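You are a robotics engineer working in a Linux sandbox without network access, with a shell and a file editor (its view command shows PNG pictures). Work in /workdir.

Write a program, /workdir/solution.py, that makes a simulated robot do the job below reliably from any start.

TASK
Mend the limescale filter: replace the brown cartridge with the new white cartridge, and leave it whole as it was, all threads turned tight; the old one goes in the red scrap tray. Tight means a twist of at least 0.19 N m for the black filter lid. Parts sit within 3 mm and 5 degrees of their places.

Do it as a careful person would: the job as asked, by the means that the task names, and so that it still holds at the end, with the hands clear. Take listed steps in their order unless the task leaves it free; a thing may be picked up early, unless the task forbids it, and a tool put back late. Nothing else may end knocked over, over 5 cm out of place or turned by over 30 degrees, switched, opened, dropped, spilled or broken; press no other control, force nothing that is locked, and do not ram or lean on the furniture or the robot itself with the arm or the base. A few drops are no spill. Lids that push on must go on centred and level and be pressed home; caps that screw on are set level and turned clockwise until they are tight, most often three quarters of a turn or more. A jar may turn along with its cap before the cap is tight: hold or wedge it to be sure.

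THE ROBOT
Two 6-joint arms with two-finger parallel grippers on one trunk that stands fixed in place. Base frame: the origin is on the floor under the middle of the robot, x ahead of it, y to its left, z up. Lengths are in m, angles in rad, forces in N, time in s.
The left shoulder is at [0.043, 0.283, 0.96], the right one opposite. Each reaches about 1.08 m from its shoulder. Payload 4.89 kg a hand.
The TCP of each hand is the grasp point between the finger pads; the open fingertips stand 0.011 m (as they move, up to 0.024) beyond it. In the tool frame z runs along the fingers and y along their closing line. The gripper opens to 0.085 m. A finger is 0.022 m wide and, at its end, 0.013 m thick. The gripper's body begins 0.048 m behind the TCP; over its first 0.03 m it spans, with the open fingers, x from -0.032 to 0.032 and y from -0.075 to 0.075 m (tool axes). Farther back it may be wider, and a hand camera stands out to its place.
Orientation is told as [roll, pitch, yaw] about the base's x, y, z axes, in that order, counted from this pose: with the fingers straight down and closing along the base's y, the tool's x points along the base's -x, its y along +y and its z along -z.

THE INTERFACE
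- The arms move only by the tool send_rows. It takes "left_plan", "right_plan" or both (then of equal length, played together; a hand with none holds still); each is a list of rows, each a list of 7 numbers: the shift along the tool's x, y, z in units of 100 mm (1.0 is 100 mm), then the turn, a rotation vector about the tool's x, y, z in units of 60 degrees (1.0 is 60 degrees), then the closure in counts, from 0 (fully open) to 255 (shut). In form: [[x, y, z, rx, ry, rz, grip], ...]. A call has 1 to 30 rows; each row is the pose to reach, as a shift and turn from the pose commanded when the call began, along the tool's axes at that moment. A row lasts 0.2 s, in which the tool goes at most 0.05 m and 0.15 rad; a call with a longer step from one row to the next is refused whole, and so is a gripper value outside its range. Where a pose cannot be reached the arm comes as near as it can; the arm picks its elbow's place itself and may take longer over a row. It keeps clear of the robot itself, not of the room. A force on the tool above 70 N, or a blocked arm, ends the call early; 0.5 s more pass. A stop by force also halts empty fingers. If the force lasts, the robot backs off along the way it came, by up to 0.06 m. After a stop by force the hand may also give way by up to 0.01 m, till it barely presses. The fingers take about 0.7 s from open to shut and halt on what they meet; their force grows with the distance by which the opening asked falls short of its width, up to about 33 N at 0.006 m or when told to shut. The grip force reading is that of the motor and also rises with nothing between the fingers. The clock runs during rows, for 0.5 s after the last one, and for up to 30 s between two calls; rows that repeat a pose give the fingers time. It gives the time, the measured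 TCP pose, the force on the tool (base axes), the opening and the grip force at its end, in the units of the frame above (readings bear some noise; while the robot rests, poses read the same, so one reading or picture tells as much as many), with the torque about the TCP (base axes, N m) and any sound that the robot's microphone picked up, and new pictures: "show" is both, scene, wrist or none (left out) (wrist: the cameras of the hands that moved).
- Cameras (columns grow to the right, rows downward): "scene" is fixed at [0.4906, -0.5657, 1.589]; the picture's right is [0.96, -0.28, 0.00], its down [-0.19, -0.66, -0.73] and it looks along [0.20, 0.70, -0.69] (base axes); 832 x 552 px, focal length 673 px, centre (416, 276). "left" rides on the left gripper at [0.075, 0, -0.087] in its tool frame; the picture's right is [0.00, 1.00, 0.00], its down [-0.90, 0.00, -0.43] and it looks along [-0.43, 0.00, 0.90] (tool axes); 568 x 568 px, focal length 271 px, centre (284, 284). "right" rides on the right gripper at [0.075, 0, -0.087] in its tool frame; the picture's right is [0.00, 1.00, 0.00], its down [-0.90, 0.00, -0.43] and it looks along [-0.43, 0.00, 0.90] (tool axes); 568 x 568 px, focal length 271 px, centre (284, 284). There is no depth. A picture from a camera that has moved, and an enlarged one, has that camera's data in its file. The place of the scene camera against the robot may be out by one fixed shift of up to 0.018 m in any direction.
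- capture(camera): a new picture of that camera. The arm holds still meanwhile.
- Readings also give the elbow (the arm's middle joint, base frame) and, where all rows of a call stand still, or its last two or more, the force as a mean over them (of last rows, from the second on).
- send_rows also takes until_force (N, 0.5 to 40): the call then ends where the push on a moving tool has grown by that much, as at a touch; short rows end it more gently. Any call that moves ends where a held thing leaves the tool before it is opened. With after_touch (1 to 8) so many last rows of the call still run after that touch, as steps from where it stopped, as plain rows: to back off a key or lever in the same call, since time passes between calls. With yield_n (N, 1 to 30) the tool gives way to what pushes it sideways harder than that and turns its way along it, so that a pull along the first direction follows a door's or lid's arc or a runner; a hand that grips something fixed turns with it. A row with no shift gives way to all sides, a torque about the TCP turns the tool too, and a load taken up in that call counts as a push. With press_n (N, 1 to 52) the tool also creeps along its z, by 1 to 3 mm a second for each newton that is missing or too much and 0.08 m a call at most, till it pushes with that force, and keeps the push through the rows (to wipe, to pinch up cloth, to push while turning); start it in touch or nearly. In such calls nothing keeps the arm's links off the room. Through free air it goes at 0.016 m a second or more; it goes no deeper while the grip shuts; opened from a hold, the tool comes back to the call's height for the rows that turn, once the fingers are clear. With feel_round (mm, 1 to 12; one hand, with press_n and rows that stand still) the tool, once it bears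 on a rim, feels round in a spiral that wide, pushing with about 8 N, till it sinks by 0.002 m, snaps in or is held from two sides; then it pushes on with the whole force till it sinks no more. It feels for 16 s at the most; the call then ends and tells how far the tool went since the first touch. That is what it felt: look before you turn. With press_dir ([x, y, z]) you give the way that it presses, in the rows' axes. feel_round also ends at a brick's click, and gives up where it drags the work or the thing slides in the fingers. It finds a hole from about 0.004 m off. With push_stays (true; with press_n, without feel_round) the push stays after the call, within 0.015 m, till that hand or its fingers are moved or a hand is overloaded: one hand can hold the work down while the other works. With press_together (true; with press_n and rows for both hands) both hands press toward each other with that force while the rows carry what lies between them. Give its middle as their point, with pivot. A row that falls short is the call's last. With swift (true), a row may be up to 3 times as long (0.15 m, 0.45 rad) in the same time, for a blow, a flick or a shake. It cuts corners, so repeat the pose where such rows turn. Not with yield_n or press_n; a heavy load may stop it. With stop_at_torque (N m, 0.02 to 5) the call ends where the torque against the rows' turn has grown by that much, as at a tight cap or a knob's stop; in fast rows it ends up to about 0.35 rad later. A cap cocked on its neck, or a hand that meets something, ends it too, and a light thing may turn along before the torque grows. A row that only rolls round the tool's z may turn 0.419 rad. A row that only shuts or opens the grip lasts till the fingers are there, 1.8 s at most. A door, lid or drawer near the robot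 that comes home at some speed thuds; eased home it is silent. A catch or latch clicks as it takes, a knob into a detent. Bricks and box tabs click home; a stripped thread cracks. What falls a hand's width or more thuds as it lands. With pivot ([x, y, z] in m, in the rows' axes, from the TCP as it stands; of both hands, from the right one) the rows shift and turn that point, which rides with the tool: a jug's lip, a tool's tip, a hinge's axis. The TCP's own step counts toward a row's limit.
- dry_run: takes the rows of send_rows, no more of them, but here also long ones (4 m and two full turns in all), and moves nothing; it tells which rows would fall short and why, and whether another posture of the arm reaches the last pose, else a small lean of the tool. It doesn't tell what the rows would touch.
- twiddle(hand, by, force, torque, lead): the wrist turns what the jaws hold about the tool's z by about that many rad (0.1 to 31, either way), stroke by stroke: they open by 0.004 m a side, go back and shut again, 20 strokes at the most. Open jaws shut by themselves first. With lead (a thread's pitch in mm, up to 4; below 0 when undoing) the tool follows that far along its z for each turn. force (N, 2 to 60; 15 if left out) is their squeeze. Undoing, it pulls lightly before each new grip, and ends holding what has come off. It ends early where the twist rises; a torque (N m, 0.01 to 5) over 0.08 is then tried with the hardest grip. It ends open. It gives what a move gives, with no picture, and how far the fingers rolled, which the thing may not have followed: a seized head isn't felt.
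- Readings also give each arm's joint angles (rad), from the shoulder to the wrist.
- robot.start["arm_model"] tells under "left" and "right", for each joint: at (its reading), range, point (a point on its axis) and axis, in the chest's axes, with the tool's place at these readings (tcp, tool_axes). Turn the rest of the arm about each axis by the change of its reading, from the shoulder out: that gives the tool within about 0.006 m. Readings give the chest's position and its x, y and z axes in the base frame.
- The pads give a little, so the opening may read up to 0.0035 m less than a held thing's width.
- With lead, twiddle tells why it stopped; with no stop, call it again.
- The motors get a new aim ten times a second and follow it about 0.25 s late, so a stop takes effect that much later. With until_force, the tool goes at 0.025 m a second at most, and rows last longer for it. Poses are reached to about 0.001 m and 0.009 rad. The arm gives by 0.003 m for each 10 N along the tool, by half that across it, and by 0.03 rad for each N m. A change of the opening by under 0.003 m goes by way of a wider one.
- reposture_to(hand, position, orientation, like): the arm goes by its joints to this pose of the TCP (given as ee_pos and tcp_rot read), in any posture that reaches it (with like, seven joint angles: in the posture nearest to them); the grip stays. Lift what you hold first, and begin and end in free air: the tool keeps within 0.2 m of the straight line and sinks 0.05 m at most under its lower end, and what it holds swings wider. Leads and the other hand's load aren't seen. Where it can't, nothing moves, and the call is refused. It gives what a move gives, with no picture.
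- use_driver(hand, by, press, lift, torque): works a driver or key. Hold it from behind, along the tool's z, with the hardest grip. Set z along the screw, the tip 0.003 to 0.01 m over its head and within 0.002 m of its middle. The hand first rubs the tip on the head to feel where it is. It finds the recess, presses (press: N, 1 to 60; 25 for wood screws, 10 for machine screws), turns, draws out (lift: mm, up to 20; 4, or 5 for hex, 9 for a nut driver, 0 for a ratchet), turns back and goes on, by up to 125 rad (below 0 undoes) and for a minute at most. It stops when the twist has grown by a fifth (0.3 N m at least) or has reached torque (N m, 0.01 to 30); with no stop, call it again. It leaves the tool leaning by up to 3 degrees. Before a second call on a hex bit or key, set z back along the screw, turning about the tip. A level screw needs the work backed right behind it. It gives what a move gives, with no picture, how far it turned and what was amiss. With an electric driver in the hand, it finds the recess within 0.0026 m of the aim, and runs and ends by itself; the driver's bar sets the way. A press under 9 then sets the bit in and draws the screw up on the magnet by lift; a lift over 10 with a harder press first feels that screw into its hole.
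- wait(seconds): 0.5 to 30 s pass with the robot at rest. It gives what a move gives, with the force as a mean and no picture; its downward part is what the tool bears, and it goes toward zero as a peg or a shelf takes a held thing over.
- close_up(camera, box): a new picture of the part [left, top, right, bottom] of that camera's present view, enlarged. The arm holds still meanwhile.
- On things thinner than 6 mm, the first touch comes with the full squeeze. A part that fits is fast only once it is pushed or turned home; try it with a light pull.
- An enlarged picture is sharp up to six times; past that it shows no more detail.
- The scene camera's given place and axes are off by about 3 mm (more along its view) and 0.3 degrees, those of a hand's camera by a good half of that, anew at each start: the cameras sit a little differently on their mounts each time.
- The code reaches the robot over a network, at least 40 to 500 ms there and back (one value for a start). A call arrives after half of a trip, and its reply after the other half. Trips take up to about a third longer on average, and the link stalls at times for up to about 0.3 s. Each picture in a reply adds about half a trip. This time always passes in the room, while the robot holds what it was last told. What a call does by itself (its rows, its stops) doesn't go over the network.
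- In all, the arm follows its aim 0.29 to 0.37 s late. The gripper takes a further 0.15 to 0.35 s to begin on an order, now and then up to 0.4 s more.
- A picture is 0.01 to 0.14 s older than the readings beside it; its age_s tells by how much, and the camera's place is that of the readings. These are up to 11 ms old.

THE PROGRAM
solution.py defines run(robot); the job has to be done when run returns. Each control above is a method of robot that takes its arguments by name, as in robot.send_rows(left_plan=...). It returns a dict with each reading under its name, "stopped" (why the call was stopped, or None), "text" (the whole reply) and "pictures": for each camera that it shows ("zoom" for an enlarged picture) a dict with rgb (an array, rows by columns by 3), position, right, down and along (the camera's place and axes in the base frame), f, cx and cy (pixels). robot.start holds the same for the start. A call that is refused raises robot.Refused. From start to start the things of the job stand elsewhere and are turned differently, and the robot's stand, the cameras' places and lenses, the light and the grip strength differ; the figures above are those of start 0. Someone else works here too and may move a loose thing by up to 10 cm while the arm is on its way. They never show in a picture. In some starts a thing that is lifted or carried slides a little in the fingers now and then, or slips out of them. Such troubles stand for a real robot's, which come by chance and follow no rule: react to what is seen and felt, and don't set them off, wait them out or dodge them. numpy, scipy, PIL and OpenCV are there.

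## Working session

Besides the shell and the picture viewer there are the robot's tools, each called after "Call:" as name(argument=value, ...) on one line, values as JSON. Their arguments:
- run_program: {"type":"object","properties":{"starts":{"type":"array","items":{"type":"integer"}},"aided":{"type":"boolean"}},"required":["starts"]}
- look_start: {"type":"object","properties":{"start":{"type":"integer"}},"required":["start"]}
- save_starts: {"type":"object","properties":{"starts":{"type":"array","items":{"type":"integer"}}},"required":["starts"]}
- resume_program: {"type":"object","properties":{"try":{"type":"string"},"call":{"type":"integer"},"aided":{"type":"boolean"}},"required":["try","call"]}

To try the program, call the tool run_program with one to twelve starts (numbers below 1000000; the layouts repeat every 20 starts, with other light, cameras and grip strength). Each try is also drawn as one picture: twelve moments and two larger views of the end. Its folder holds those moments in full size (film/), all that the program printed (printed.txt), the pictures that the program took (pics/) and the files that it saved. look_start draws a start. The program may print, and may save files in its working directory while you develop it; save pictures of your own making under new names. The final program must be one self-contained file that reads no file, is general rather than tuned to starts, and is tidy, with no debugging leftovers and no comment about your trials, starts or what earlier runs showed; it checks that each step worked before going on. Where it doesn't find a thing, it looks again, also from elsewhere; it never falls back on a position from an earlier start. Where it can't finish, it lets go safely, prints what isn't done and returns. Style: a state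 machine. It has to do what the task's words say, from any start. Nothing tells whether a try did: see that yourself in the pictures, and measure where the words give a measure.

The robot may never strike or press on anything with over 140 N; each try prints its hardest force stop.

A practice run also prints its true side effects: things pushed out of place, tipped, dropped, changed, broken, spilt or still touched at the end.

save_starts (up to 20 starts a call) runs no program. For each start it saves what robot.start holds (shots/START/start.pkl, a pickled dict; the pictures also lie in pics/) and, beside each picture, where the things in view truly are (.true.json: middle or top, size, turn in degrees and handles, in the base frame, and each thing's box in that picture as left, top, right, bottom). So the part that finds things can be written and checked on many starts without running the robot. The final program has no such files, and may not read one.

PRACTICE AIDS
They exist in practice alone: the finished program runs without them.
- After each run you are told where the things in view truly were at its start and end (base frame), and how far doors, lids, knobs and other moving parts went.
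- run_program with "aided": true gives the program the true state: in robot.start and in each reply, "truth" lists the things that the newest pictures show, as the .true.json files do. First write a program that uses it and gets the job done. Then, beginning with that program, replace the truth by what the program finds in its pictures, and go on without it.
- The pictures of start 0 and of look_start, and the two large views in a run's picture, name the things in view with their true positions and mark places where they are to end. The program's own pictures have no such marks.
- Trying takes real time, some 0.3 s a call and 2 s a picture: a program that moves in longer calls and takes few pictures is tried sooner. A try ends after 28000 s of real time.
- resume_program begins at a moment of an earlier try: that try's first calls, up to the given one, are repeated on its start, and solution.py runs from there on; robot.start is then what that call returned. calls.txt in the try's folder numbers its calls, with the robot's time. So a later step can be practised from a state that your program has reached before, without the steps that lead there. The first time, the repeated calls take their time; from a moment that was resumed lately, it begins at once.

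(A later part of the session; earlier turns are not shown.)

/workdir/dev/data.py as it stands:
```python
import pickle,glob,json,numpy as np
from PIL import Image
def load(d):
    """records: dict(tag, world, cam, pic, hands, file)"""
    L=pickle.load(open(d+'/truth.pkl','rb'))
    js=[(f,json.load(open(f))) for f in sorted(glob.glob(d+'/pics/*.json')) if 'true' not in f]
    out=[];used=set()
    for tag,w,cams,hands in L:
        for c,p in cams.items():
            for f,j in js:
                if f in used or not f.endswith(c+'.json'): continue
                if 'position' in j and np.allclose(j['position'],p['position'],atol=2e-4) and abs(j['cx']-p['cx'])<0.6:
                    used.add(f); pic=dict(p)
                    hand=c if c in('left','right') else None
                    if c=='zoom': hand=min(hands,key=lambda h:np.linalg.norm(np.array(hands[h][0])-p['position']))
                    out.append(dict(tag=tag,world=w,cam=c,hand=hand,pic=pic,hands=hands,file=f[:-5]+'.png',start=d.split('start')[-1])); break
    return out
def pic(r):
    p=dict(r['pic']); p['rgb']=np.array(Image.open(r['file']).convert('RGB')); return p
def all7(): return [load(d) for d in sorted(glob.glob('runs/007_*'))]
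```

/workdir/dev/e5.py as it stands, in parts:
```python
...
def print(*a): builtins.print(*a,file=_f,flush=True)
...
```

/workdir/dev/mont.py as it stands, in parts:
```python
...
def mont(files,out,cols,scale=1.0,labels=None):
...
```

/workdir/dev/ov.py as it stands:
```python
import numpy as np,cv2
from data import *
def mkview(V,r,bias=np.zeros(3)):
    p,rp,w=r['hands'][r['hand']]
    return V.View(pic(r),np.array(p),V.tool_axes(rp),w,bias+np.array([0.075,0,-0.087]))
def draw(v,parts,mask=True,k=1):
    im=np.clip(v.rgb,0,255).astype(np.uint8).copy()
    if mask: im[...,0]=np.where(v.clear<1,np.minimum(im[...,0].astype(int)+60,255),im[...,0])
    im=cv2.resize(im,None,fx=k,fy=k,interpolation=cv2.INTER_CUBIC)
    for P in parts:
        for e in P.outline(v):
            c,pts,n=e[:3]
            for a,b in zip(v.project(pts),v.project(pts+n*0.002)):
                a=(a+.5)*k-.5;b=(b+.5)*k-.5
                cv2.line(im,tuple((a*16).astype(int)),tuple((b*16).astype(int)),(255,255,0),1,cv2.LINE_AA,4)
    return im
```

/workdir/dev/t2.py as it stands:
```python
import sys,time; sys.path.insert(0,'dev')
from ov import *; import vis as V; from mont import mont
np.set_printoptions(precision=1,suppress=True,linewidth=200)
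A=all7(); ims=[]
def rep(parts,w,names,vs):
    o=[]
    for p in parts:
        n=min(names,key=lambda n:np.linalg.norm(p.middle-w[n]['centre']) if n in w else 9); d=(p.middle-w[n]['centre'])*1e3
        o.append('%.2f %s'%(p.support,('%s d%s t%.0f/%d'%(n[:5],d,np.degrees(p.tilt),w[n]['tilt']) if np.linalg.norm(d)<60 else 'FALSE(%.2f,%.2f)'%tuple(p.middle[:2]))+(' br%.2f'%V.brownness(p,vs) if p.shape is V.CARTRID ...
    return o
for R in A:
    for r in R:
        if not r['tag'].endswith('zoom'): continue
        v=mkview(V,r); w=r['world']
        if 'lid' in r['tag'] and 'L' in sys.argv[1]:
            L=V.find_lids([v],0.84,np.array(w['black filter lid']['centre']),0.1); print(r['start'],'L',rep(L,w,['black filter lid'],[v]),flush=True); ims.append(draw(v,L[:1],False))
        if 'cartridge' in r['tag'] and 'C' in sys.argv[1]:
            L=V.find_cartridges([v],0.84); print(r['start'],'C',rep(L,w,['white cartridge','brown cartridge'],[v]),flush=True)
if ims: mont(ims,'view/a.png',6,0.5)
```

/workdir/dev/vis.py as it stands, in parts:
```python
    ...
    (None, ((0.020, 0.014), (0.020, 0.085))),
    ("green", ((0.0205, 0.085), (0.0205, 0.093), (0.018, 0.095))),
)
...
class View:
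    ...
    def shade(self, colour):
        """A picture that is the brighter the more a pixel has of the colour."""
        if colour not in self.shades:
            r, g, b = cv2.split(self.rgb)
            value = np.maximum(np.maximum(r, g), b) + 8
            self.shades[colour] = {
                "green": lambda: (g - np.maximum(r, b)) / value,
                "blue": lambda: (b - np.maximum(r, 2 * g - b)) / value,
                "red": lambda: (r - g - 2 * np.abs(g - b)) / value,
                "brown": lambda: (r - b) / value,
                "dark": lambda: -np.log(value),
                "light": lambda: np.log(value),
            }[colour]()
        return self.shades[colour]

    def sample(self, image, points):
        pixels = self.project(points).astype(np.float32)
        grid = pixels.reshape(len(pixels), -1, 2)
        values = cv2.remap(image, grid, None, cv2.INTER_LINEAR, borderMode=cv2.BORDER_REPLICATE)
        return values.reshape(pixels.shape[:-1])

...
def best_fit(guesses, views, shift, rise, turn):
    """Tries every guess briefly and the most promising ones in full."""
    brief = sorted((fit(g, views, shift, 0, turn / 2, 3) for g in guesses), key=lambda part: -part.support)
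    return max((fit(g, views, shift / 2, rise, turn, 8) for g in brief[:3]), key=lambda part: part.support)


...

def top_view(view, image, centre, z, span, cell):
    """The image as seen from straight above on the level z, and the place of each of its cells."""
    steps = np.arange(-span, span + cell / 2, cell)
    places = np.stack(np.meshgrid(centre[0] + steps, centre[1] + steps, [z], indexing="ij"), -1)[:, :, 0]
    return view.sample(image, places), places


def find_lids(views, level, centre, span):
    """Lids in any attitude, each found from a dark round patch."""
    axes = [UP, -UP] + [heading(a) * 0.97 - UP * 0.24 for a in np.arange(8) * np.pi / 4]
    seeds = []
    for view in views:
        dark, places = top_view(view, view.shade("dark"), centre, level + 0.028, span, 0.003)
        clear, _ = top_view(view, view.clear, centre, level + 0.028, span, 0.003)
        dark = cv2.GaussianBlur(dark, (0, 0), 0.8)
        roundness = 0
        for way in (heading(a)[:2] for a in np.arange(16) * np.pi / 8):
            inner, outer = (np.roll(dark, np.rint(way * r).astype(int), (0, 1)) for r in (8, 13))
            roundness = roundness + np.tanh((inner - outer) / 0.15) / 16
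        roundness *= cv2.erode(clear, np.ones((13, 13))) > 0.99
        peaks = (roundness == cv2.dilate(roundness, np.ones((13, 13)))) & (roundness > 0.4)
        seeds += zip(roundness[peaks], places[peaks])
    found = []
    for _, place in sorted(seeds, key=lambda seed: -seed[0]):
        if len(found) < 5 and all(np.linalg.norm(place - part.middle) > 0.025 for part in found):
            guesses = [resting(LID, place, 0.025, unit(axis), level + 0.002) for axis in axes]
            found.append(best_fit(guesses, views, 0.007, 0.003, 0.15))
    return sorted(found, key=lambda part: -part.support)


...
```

```bash
cd /workdir; python3 - <<'E'
s=open('dev/vis.py').read()
s=s.replace("((0.0205, 0.085), (0.0205, 0.093), (0.018, 0.095))","((0.0207, 0.085), (0.0207, 0.093), (0.0185, 0.095))")
s+='''

def free_room(views, housing):
    """Places on the counter round the housing, and how far each is from anything else."""
    cell = 0.004
    edges, seen = [], []
    for view in views:
        colour, places = top_view(view, view.shade("vivid"), housing, housing[2], 0.45, cell)
        light, _ = top_view(view, cv2.GaussianBlur(view.shade("light"), (0, 0), 0.8), housing, housing[2], 0.45, cell)
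        clear, _ = top_view(view, view.clear, housing, housing[2], 0.45, cell)
        sharp = np.abs(light - cv2.GaussianBlur(light, (0, 0), 1.5))
        edges.append(cv2.dilate(((sharp > 0.035) | (colour > 0.35)).astype(np.uint8), np.ones((3, 3))) > 0)
        seen.append(clear > 0.99)
    taken = np.all(np.array(edges) | ~np.array(seen), axis=0)
    ahead = places[:, 0, 0]
    front = ahead[(taken.mean(axis=1) > 0.85) & (ahead < housing[0] - 0.05)].max(initial=housing[0] - 0.25)
    taken[ahead <= front] = True
    taken[np.linalg.norm(places - housing, axis=2) < 0.085] = True
    room = cv2.distanceTransform(np.pad(~taken, 1).astype(np.uint8), cv2.DIST_L2, 5)[1:-1, 1:-1] * cell
    return places, room
'''
s=s.replace('''                "dark": lambda''','''                "vivid": lambda: (value - 8 - np.minimum(np.minimum(r, g), b)) / value,
                "dark": lambda''')
s=s.replace("values.reshape(pixels.shape[:-1])","values.reshape(pixels.shape[:-1])")
open('dev/vis.py','w').write(s)
E
cat > dev/t3.py <<'E'
import sys,time; sys.path.insert(0,'dev')
from ov import *; import vis as V; from mont import mont
A=all7(); ims=[]
for R in A:
    S=[r for r in R if r['tag']=='survey' and r['hand']][:2]
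    vs=[mkview(V,r) for r in S]; w=S[1]['world']; H=np.array(w['limescale filter housing']['centre'][:2]+[0.84])
    places,room=V.free_room(vs,H)
    im=np.mean([np.dstack([V.top_view(v,v.rgb[...,k].copy(),H,0.84,0.45,0.004)[0] for k in range(3)]) for v in vs],0)
    im[room==0,0]+=70; im[room>0.05,1]+=50; im[room>0.07,2]+=90
    ims.append(np.clip(im,0,255).astype(np.uint8)[30:180]); print(R[0]['start'],places[room>0][:,0].min().round(3),end='; ')
mont(ims,'view/a.png',3,2.4)
E
python3 dev/t3.py
```

```text
20 0.652; 21 0.702; 22 0.699; 23 0.649; 28 0.699; 33 0.651; 34 0.698; 35 0.652; 36 0.65; 37 0.653; 38 0.697; 39 0.699; 
```

View /workdir/view/a.png

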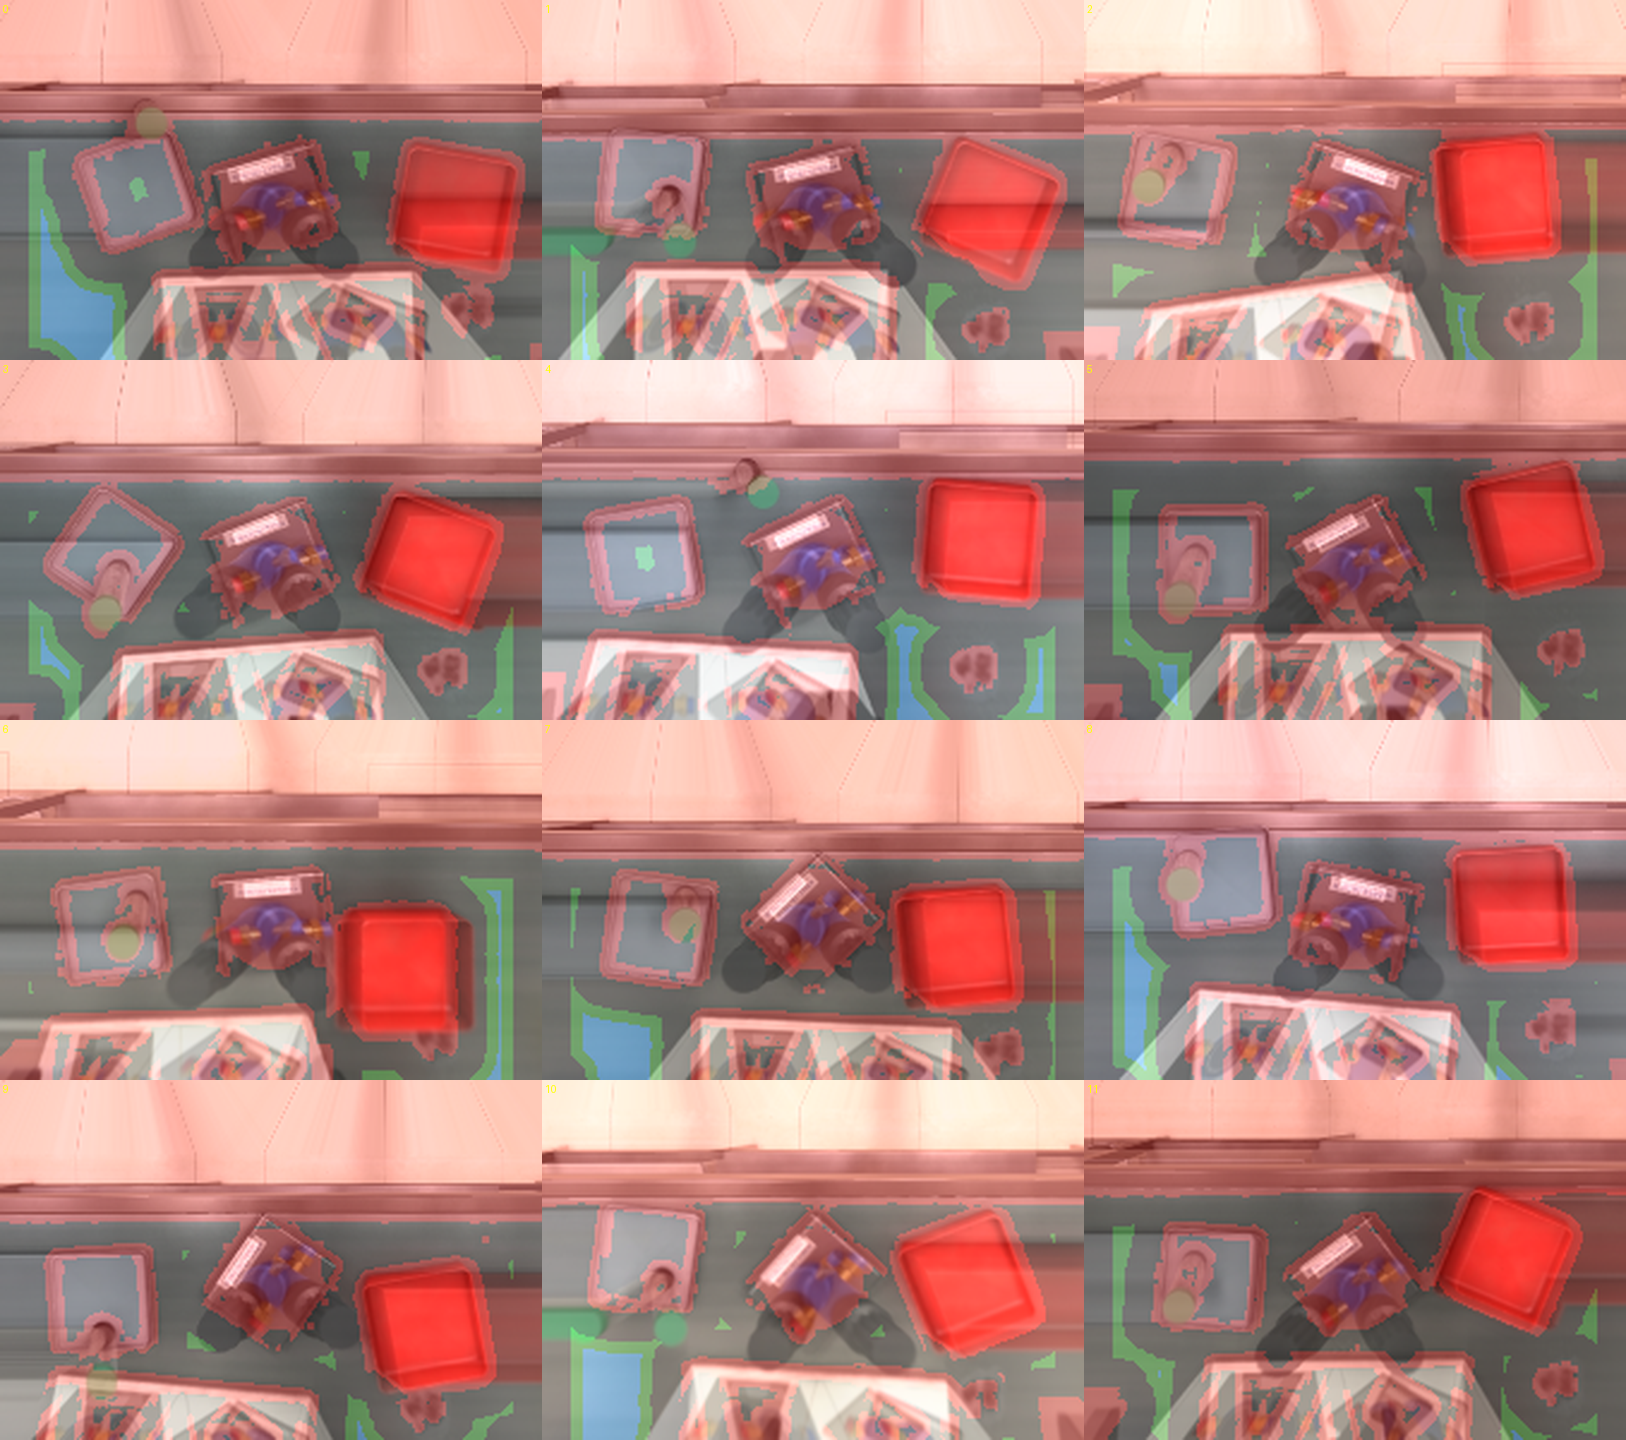

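```bash
cd /workdir; sed -e "s/if not r\['tag'\].endswith('zoom'): continue/if r['tag'].endswith('zoom') or not r['hand'] or 'held' in r['tag']: continue/" -e "s/,0.1); print/,0.2); print/" dev/t2.py > dev/t2b.py; python3 dev/t2b.py L | cut -c1-120 & python3 dev/t2b.py C > /tmp/c.txt; wait; cut -c1-150 /tmp/c.txt
```

```text
20 L ['0.65 black d[-0.9  1.1 -1.8] t165/158', '0.45 FALSE(0.97,0.13)', '0.44 FALSE(0.75,-0.08)', '0.39 FALSE(0.78,-0.07
20 L ['0.71 FALSE(0.75,-0.06)', '0.65 FALSE(0.79,0.02)', '0.65 black d[-8.1  0.  -7.6] t12/158', '0.50 black d[-26.9  15
21 L ['0.67 black d[-0.2  2.2  0.5] t179/180', '0.66 black d[ 5.   0.6 -3.9] t5/180', '0.43 black d[-13.1  49.2   8. ] t
21 L ['0.90 black d[3.4 0.8 0.7] t178/180', '0.53 FALSE(0.59,0.16)', '0.51 FALSE(0.59,0.14)', '0.41 FALSE(0.80,0.11)', '
22 L ['0.80 black d[ 2.9 -0.   0.9] t1/0', '0.51 black d[-39.7  -1.4   7.7] t91/0', '0.49 FALSE(0.82,-0.25)', '0.30 FALS
22 L ['0.72 black d[-0.8 -2.6 -1.1] t1/0', '0.50 FALSE(0.57,-0.11)', '0.48 FALSE(0.60,-0.10)', '0.45 FALSE(0.81,-0.08)',
23 L ['0.87 black d[-1.6 -2.9  0.3] t178/180', '0.70 FALSE(0.72,-0.14)', '0.47 FALSE(0.78,-0.08)', '0.44 FALSE(0.76,-0.0
23 L ['0.88 black d[-0.   2.7  0.5] t176/180', '0.58 FALSE(0.72,-0.02)', '0.56 FALSE(0.96,-0.20)', '0.53 FALSE(0.79,-0.0
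28 L ['0.81 black d[-2.2 -0.2  1.2] t1/0', '0.53 FALSE(0.71,0.00)', '0.53 black d[-49.9  -4.4   4.8] t93/0', '0.42 FALSE
28 L ['0.99 black d[0.3 1.7 1.3] t1/0', '0.52 FALSE(0.56,-0.08)', '0.49 FALSE(0.58,-0.09)', '0.29 black d[26.2 36.5  6.5
33 L ['0.85 black d[-0.2  0.8 -0.3] t1/0', '0.46 FALSE(0.89,-0.01)', '0.38 FALSE(0.81,-0.10)', '0.36 FALSE(0.73,-0.01)',
33 L ['0.96 black d[ 0.8 -1.   0.9] t2/0', '0.48 FALSE(0.55,-0.05)', '0.46 FALSE(0.84,-0.07)', '0.37 FALSE(0.85,-0.21)',
34 L ['0.89 black d[-0.3  0.2  2.6] t176/180', '0.40 FALSE(0.87,0.00)', '0.39 FALSE(0.90,-0.07)', '0.38 FALSE(0.77,-0.04
34 L ['0.90 black d[-1.2 -0.3  0.9] t175/180', '0.51 FALSE(0.71,0.01)', '0.49 FALSE(0.54,-0.04)', '0.42 FALSE(0.80,-0.20
35 L ['0.89 black d[ 0.1 -0.3  0.2] t180/180', '0.57 FALSE(0.77,-0.11)', '0.54 FALSE(0.66,-0.31)', '0.45 FALSE(0.71,-0.2
35 L ['0.87 black d[ 1.4 -0.3  0.5] t176/180', '0.45 FALSE(0.74,-0.23)', '0.40 FALSE(0.98,-0.25)', '0.40 FALSE(0.62,-0.1
36 L ['0.80 black d[-0.   0.5  0.4] t103/101', '0.50 FALSE(0.63,0.29)', '0.43 black d[45.9  1.2 -0.3] t103/101', '0.42 F
36 L ['0.72 black d[ 1.1 -1.  -3. ] t102/101', '0.57 FALSE(0.52,0.34)', '0.51 FALSE(0.54,0.42)', '0.48 FALSE(0.65,0.21)'
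37 L ['0.72 black d[0.8 0.9 1.4] t1/0', '0.49 FALSE(0.47,0.16)', '0.46 FALSE(0.60,0.13)', '0.44 FALSE(0.85,0.16)', '0.24
37 L ['0.96 black d[ 1.1 -0.1  1.5] t3/0', '0.55 FALSE(0.52,0.19)', '0.49 FALSE(0.55,0.18)', '0.45 FALSE(0.73,0.06)', '0
38 L ['0.92 black d[ 0.2  2.3 -2.1] t177/180', '0.46 FALSE(0.76,0.17)', '0.41 FALSE(0.75,0.22)', '0.40 FALSE(0.70,0.34)'
38 L ['0.85 black d[ 5.   1.1 -1.1] t176/180', '0.55 FALSE(0.75,0.15)', '0.52 FALSE(1.03,0.13)', '0.49 FALSE(0.72,0.35)'
20 C ['0.72 brown d[-2.2 -0.5  2.6] t92/90 br0.46', '0.56 white d[  3.2 -12.2 -11.5] t5/0 br0.01']
20 C ['0.71 brown d[-2.6  0.2 -5.9] t91/90 br0.47']
20 C ['0.78 white d[-1.6  0.1  1.4] t1/0 br0.07', '0.46 brown d[11.9 11.5 -1.5] t90/90 br0.49']
20 C ['0.69 white d[ 1.2 -0.5 -1.5] t1/0 br0.04']
21 C ['0.76 brown d[-0.6  1.6  1.7] t89/90 br0.46']
21 C ['0.83 brown d[ 2.9  0.2 -1.1] t91/90 br0.45']
22 C ['0.67 white d[ 2.4  0.2 -1.6] t2/2 br0.08']
22 C ['0.60 white d[-2.5 -2.9 -4.6] t3/2 br0.09']
23 C ['0.64 brown d[-1.  -0.8 -1.9] t93/90 br0.48', '0.62 white d[-1.1 -1.2 -0.4] t99/102 br0.01']
23 C ['0.79 brown d[-1.5  2.2 -1.3] t88/90 br0.48']
23 C ['0.82 brown d[-2.  -4.1  1.2] t90/90 br0.43', '0.74 white d[-0.9 -2.8 -0.6] t102/102 br-0.06']
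23 C ['0.60 white d[-1.1  0.9 -4.3] t92/102 br-0.07']
28 C ['0.82 brown d[-0.8  1.1  2.9] t0/0 br0.44', '0.66 white d[-1.3  3.7  3.6] t1/0 br-0.02']
28 C ['0.75 brown d[-0.8 -2.2 -2.9] t1/0 br0.41']
28 C ['0.92 brown d[-1.9 -0.9  1.3] t0/0 br0.45', '0.78 white d[-1.7 -0.6 -0.8] t1/0 br-0.02']
28 C ['0.80 white d[ 0.4  0.8 -0.1] t1/0 br-0.02', '0.59 brown d[0.5 0.2 0.5] t1/0 br0.21']
33 C ['0.63 brown d[-1.3 -0.4  2.6] t85/90 br0.45']
33 C ['0.79 brown d[ 0.2 -0.7  0.5] t92/90 br0.42']
33 C ['0.81 white d[ 1.9 -0.7 -2.7] t92/97 br0.06']
33 C ['0.83 white d[ 0.9 -2.1 -3. ] t94/97 br0.06']
34 C ['0.58 brown d[-1.6 -0.4  3.1] t92/90 br0.50']
34 C ['0.79 brown d[-1.5  1.2 -3.9] t86/90 br0.49']
34 C ['0.72 white d[-1.5  0.4  5.9] t1/0 br0.09']
34 C ['0.82 white d[0.3 0.  1.5] t1/0 br0.09']
35 C ['0.67 brown d[-0.9  0.2  1.5] t92/90 br0.49']
35 C ['0.81 brown d[-1.5  0.3 -0.7] t87/90 br0.50']
36 C ['0.67 brown d[-0.   4.   4.2] t6/0 br0.48']
36 C ['0.82 brown d[-0.3 -1.6  0.2] t1/0 br0.59']
37 C ['0.70 white d[-0.7 -1.   0.1] t0/0 br0.05']
37 C ['0.70 white d[-0.5  1.6 -3.4] t1/0 br0.09']
38 C ['0.78 brown d[-2.3  2.   5.3] t0/0 br0.51']
38 C ['0.77 brown d[ 1.9 -1.3 -3.1] t0/0 br0.52']
39 C ['0.71 brown d[ 3.8  2.8 -2.4] t4/0 br0.51']
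39 C ['0.72 brown d[ 0.5 -6.6 -6.4] t4/0 br0.52']
39 C ['0.76 white d[ 2.   1.8 -3.4] t93/90 br0.10']
39 C ['0.81 white d[ 0.3 -2.5 -5.5] t89/90 br0.11']
```

```bash
cd /workdir; python3 - <<'E'
s=open('dev/vis.py').read()
s=s.replace('''            found.append(best_fit(guesses, views, 0.007, 0.003, 0.15))
''','''            lid = best_fit(guesses, views, 0.007, 0.003, 0.15)
            lid.support *= blackness(lid, views)
            found.append(lid)
''')
s=s.replace('''def top_view(''','''def blackness(part, views):
    """The share of a part's surface that is colourless and darker than most of the picture."""
    circle = part.circle()
    points = np.vstack([part.middle + circle * r + part.axis * h for r in (0.008, 0.02) for h in (-0.018, 0, 0.018)])
    black = []
    for view in views:
        usual = np.median(view.shade("light")[view.clear > 0])
        plain = (view.sample(view.shade("light"), points) < usual) & (view.sample(view.shade("vivid"), points) < 0.3)
        black += list(plain[view.sample(view.clear, points) > 0.99])
    return np.mean(black) if black else 0.0


def top_view(''',1)
open('dev/vis.py','w').write(s)
s=open('dev/t2.py').read()
s=s[:s.index('for R in A:')]+'''
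for R in A:
    w=R[-1]['world']
    if sys.argv[1]=='J': rs=[r for r in R if r['tag']=='black filter lid']; G=[rs,rs[:1],rs[1:]] if rs else []; span=0.2
    else: G=[[r for r in R if r['tag']=='survey' and r['hand']][2:]]; span=0.22
    for rs in G:
        vs=[mkview(V,r) for r in rs]; t=time.time()
        L=V.find_lids(vs,0.84,np.array(w['black filter lid']['centre']),span); print(R[0]['start'],len(vs),rep(L,w,['black filter lid'],vs)[:3],'%.1f'%(time.time()-t),flush=True)
'''
open('dev/t4.py','w').write(s)
E
python3 dev/t4.py J | cut -c1-130 & python3 dev/t4.py S > /tmp/c.txt; wait; cut -c1-150 /tmp/c.txt
```

```text
20 2 ['0.59 black d[ 0.4  0.6 -5.4] t163/158', '0.56 black d[-1.1  0.2 -4.3] t161/158', '0.23 FALSE(0.75,-0.07)'] 5.0
20 1 ['0.65 black d[-0.9  1.1 -1.8] t165/158', '0.44 FALSE(0.75,-0.08)', '0.21 FALSE(0.78,-0.07)'] 1.6
20 1 ['0.65 black d[-8.1  0.  -7.6] t12/158', '0.47 black d[-26.9  15.7  -2.7] t110/158', '0.18 FALSE(0.64,0.23)'] 2.3
21 2 ['0.66 black d[ 4.7 -0.1 -5.5] t172/180', '0.63 black d[ 5.3 -0.1 -2.3] t164/180', '0.12 FALSE(0.58,0.16)'] 3.5
21 1 ['0.67 black d[-0.2  2.2  0.5] t179/180', '0.66 black d[ 5.   0.6 -3.9] t5/180', '0.43 black d[-13.1  49.2   8. ] t98/180'] 2
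21 1 ['0.90 black d[3.4 0.8 0.7] t178/180', '0.53 FALSE(0.59,0.16)', '0.51 FALSE(0.59,0.14)'] 2.0
22 2 ['0.63 black d[ 1.9 -0.3  4.7] t1/0', '0.37 FALSE(0.56,-0.11)', '0.24 black d[-40.    3.4  10.5] t91/0'] 3.7
22 1 ['0.80 black d[ 2.9 -0.   0.9] t1/0', '0.49 black d[-39.7  -1.4   7.7] t91/0', '0.47 FALSE(0.82,-0.25)'] 1.6
22 1 ['0.72 black d[-0.8 -2.6 -1.1] t1/0', '0.50 FALSE(0.57,-0.11)', '0.48 FALSE(0.60,-0.10)'] 1.9
23 2 ['0.66 black d[-1.   3.4 -1.6] t177/180', '0.29 FALSE(0.72,-0.13)', '0.25 FALSE(0.99,-0.20)'] 4.3
23 1 ['0.87 black d[-1.6 -2.9  0.3] t178/180', '0.41 FALSE(0.72,-0.14)', '0.38 FALSE(1.00,-0.19)'] 2.1
23 1 ['0.88 black d[-0.   2.7  0.5] t176/180', '0.53 FALSE(0.96,-0.20)', '0.35 FALSE(0.72,-0.13)'] 2.0
28 2 ['0.87 black d[-0.5  0.3 -2.1] t0/0', '0.33 FALSE(0.55,-0.08)', '0.20 black d[11.7 43.7  3. ] t175/0'] 4.1
28 1 ['0.81 black d[-2.2 -0.2  1.2] t1/0', '0.41 black d[-49.9  -4.4   4.8] t93/0', '0.31 FALSE(0.74,-0.12)'] 1.8
28 1 ['0.99 black d[0.3 1.7 1.3] t1/0', '0.49 FALSE(0.58,-0.09)', '0.48 FALSE(0.56,-0.08)'] 1.9
33 2 ['0.84 black d[ 0.3 -0.1 -0.4] t0/0', '0.36 FALSE(0.53,-0.05)', '0.27 FALSE(0.86,-0.22)'] 3.6
33 1 ['0.85 black d[-0.2  0.8 -0.3] t1/0', '0.32 FALSE(0.73,-0.01)', '0.16 black d[-50.6 -15.3   9. ] t111/0'] 2.5
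33 1 ['0.96 black d[ 0.8 -1.   0.9] t2/0', '0.48 FALSE(0.55,-0.05)', '0.33 black d[18.4 26.  11.2] t97/0'] 1.6
34 2 ['0.86 black d[-1.6 -0.4  0.8] t174/180', '0.38 FALSE(0.80,-0.21)', '0.33 FALSE(0.53,-0.04)'] 3.1
34 1 ['0.89 black d[-0.3  0.2  2.6] t176/180', '0.36 FALSE(0.77,-0.04)', '0.33 FALSE(0.87,0.00)'] 2.4
34 1 ['0.90 black d[-1.2 -0.3  0.9] t175/180', '0.49 FALSE(0.54,-0.04)', '0.42 FALSE(0.80,-0.20)'] 2.3
35 2 ['0.84 black d[-0.6 -0.7 -0.9] t174/180', '0.30 FALSE(0.62,-0.15)', '0.28 FALSE(0.77,-0.11)'] 4.4
35 1 ['0.89 black d[ 0.1 -0.3  0.2] t180/180', '0.42 FALSE(0.77,-0.11)', '0.37 FALSE(0.99,-0.26)'] 1.6
35 1 ['0.87 black d[ 1.4 -0.3  0.5] t176/180', '0.40 FALSE(0.98,-0.25)', '0.30 FALSE(0.74,-0.23)'] 1.6
36 2 ['0.71 black d[ 0.6  0.5 -1.3] t104/101', '0.37 black d[-23.3   1.6  -0.4] t91/101', '0.15 FALSE(0.52,0.36)'] 4.1
36 1 ['0.80 black d[-0.   0.5  0.4] t103/101', '0.50 FALSE(0.63,0.29)', '0.43 black d[45.9  1.2 -0.3] t103/101'] 2.1
36 1 ['0.72 black d[ 1.1 -1.  -3. ] t102/101', '0.57 FALSE(0.52,0.34)', '0.48 FALSE(0.55,0.38)'] 1.6
37 2 ['0.82 black d[1.2 0.5 0.7] t0/0', '0.20 FALSE(0.77,0.09)', '0.19 FALSE(0.73,0.06)'] 3.3
37 1 ['0.72 black d[0.8 0.9 1.4] t1/0', '0.49 FALSE(0.47,0.16)', '0.44 FALSE(0.85,0.16)'] 1.9
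37 1 ['0.96 black d[ 1.1 -0.1  1.5] t3/0', '0.55 FALSE(0.52,0.19)', '0.49 FALSE(0.55,0.18)'] 1.9
38 2 ['0.69 black d[ 1.6  0.3 -3.4] t173/180', '0.26 FALSE(0.68,0.29)', '0.12 FALSE(0.72,0.35)'] 3.1
38 1 ['0.85 black d[ 0.2  2.3 -2.1] t177/180', '0.34 FALSE(0.85,0.13)', '0.08 FALSE(0.70,0.34)'] 2.1
38 1 ['0.74 black d[ 5.   1.1 -1.1] t176/180', '0.33 FALSE(0.68,0.30)', '0.25 FALSE(0.72,0.35)'] 2.0
20 2 ['0.85 black d[-1.4 -1.1 -0.1] t155/158', '0.41 FALSE(0.96,-0.07)', '0.37 FALSE(0.72,0.07)'] 4.0
21 2 ['0.77 black d[0.4 2.4 0.9] t179/180', '0.47 black d[-15.9 -24.3  11.7] t104/180', '0.39 black d[44.5  2.4  8.6] t92/180'] 5.7
22 2 ['0.82 black d[ 1.1 -0.5  1.7] t1/0', '0.23 FALSE(0.79,0.00)', '0.14 FALSE(0.73,-0.03)'] 4.1
23 2 ['0.94 black d[-0.9 -2.1 -1.1] t179/180', '0.94 black d[-1.2 -1.9 -0.9] t179/180', '0.42 FALSE(0.99,-0.20)'] 3.9
28 2 ['0.35 FALSE(0.83,-0.41)', '0.26 FALSE(0.74,-0.12)', '0.17 FALSE(0.80,0.02)'] 3.3
33 2 ['0.84 black d[-0.3  0.3  2.9] t1/0', '0.30 FALSE(0.61,-0.25)', '0.24 FALSE(0.60,0.05)'] 3.7
34 2 ['0.88 black d[-0.9  1.3 -1.4] t179/180', '0.46 black d[-5.7 41.8  7.3] t99/180', '0.38 FALSE(0.90,-0.31)'] 4.2
35 2 ['0.92 black d[ 2.3 -0.  -1.6] t177/180', '0.43 FALSE(0.97,-0.11)', '0.29 FALSE(0.97,-0.15)'] 3.1
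36 2 ['0.92 black d[-2.   0.7  2.1] t102/101', '0.92 black d[-2.1  0.2  3.5] t101/101', '0.33 FALSE(0.60,0.20)'] 3.7
37 2 ['0.81 black d[1.3 0.9 1.2] t3/0', '0.32 FALSE(0.67,0.02)', '0.31 FALSE(0.73,0.10)'] 3.7
38 2 ['0.72 black d[-1.2  2.2 -3.5] t178/180', '0.25 FALSE(1.00,0.31)', '0.17 FALSE(0.91,0.11)'] 3.1
39 2 ['0.91 black d[-2.7 -0.2 -1.8] t106/109', '0.58 black d[-1.4 11.8 -2.2] t106/109', '0.40 FALSE(1.04,-0.20)'] 3.3
```

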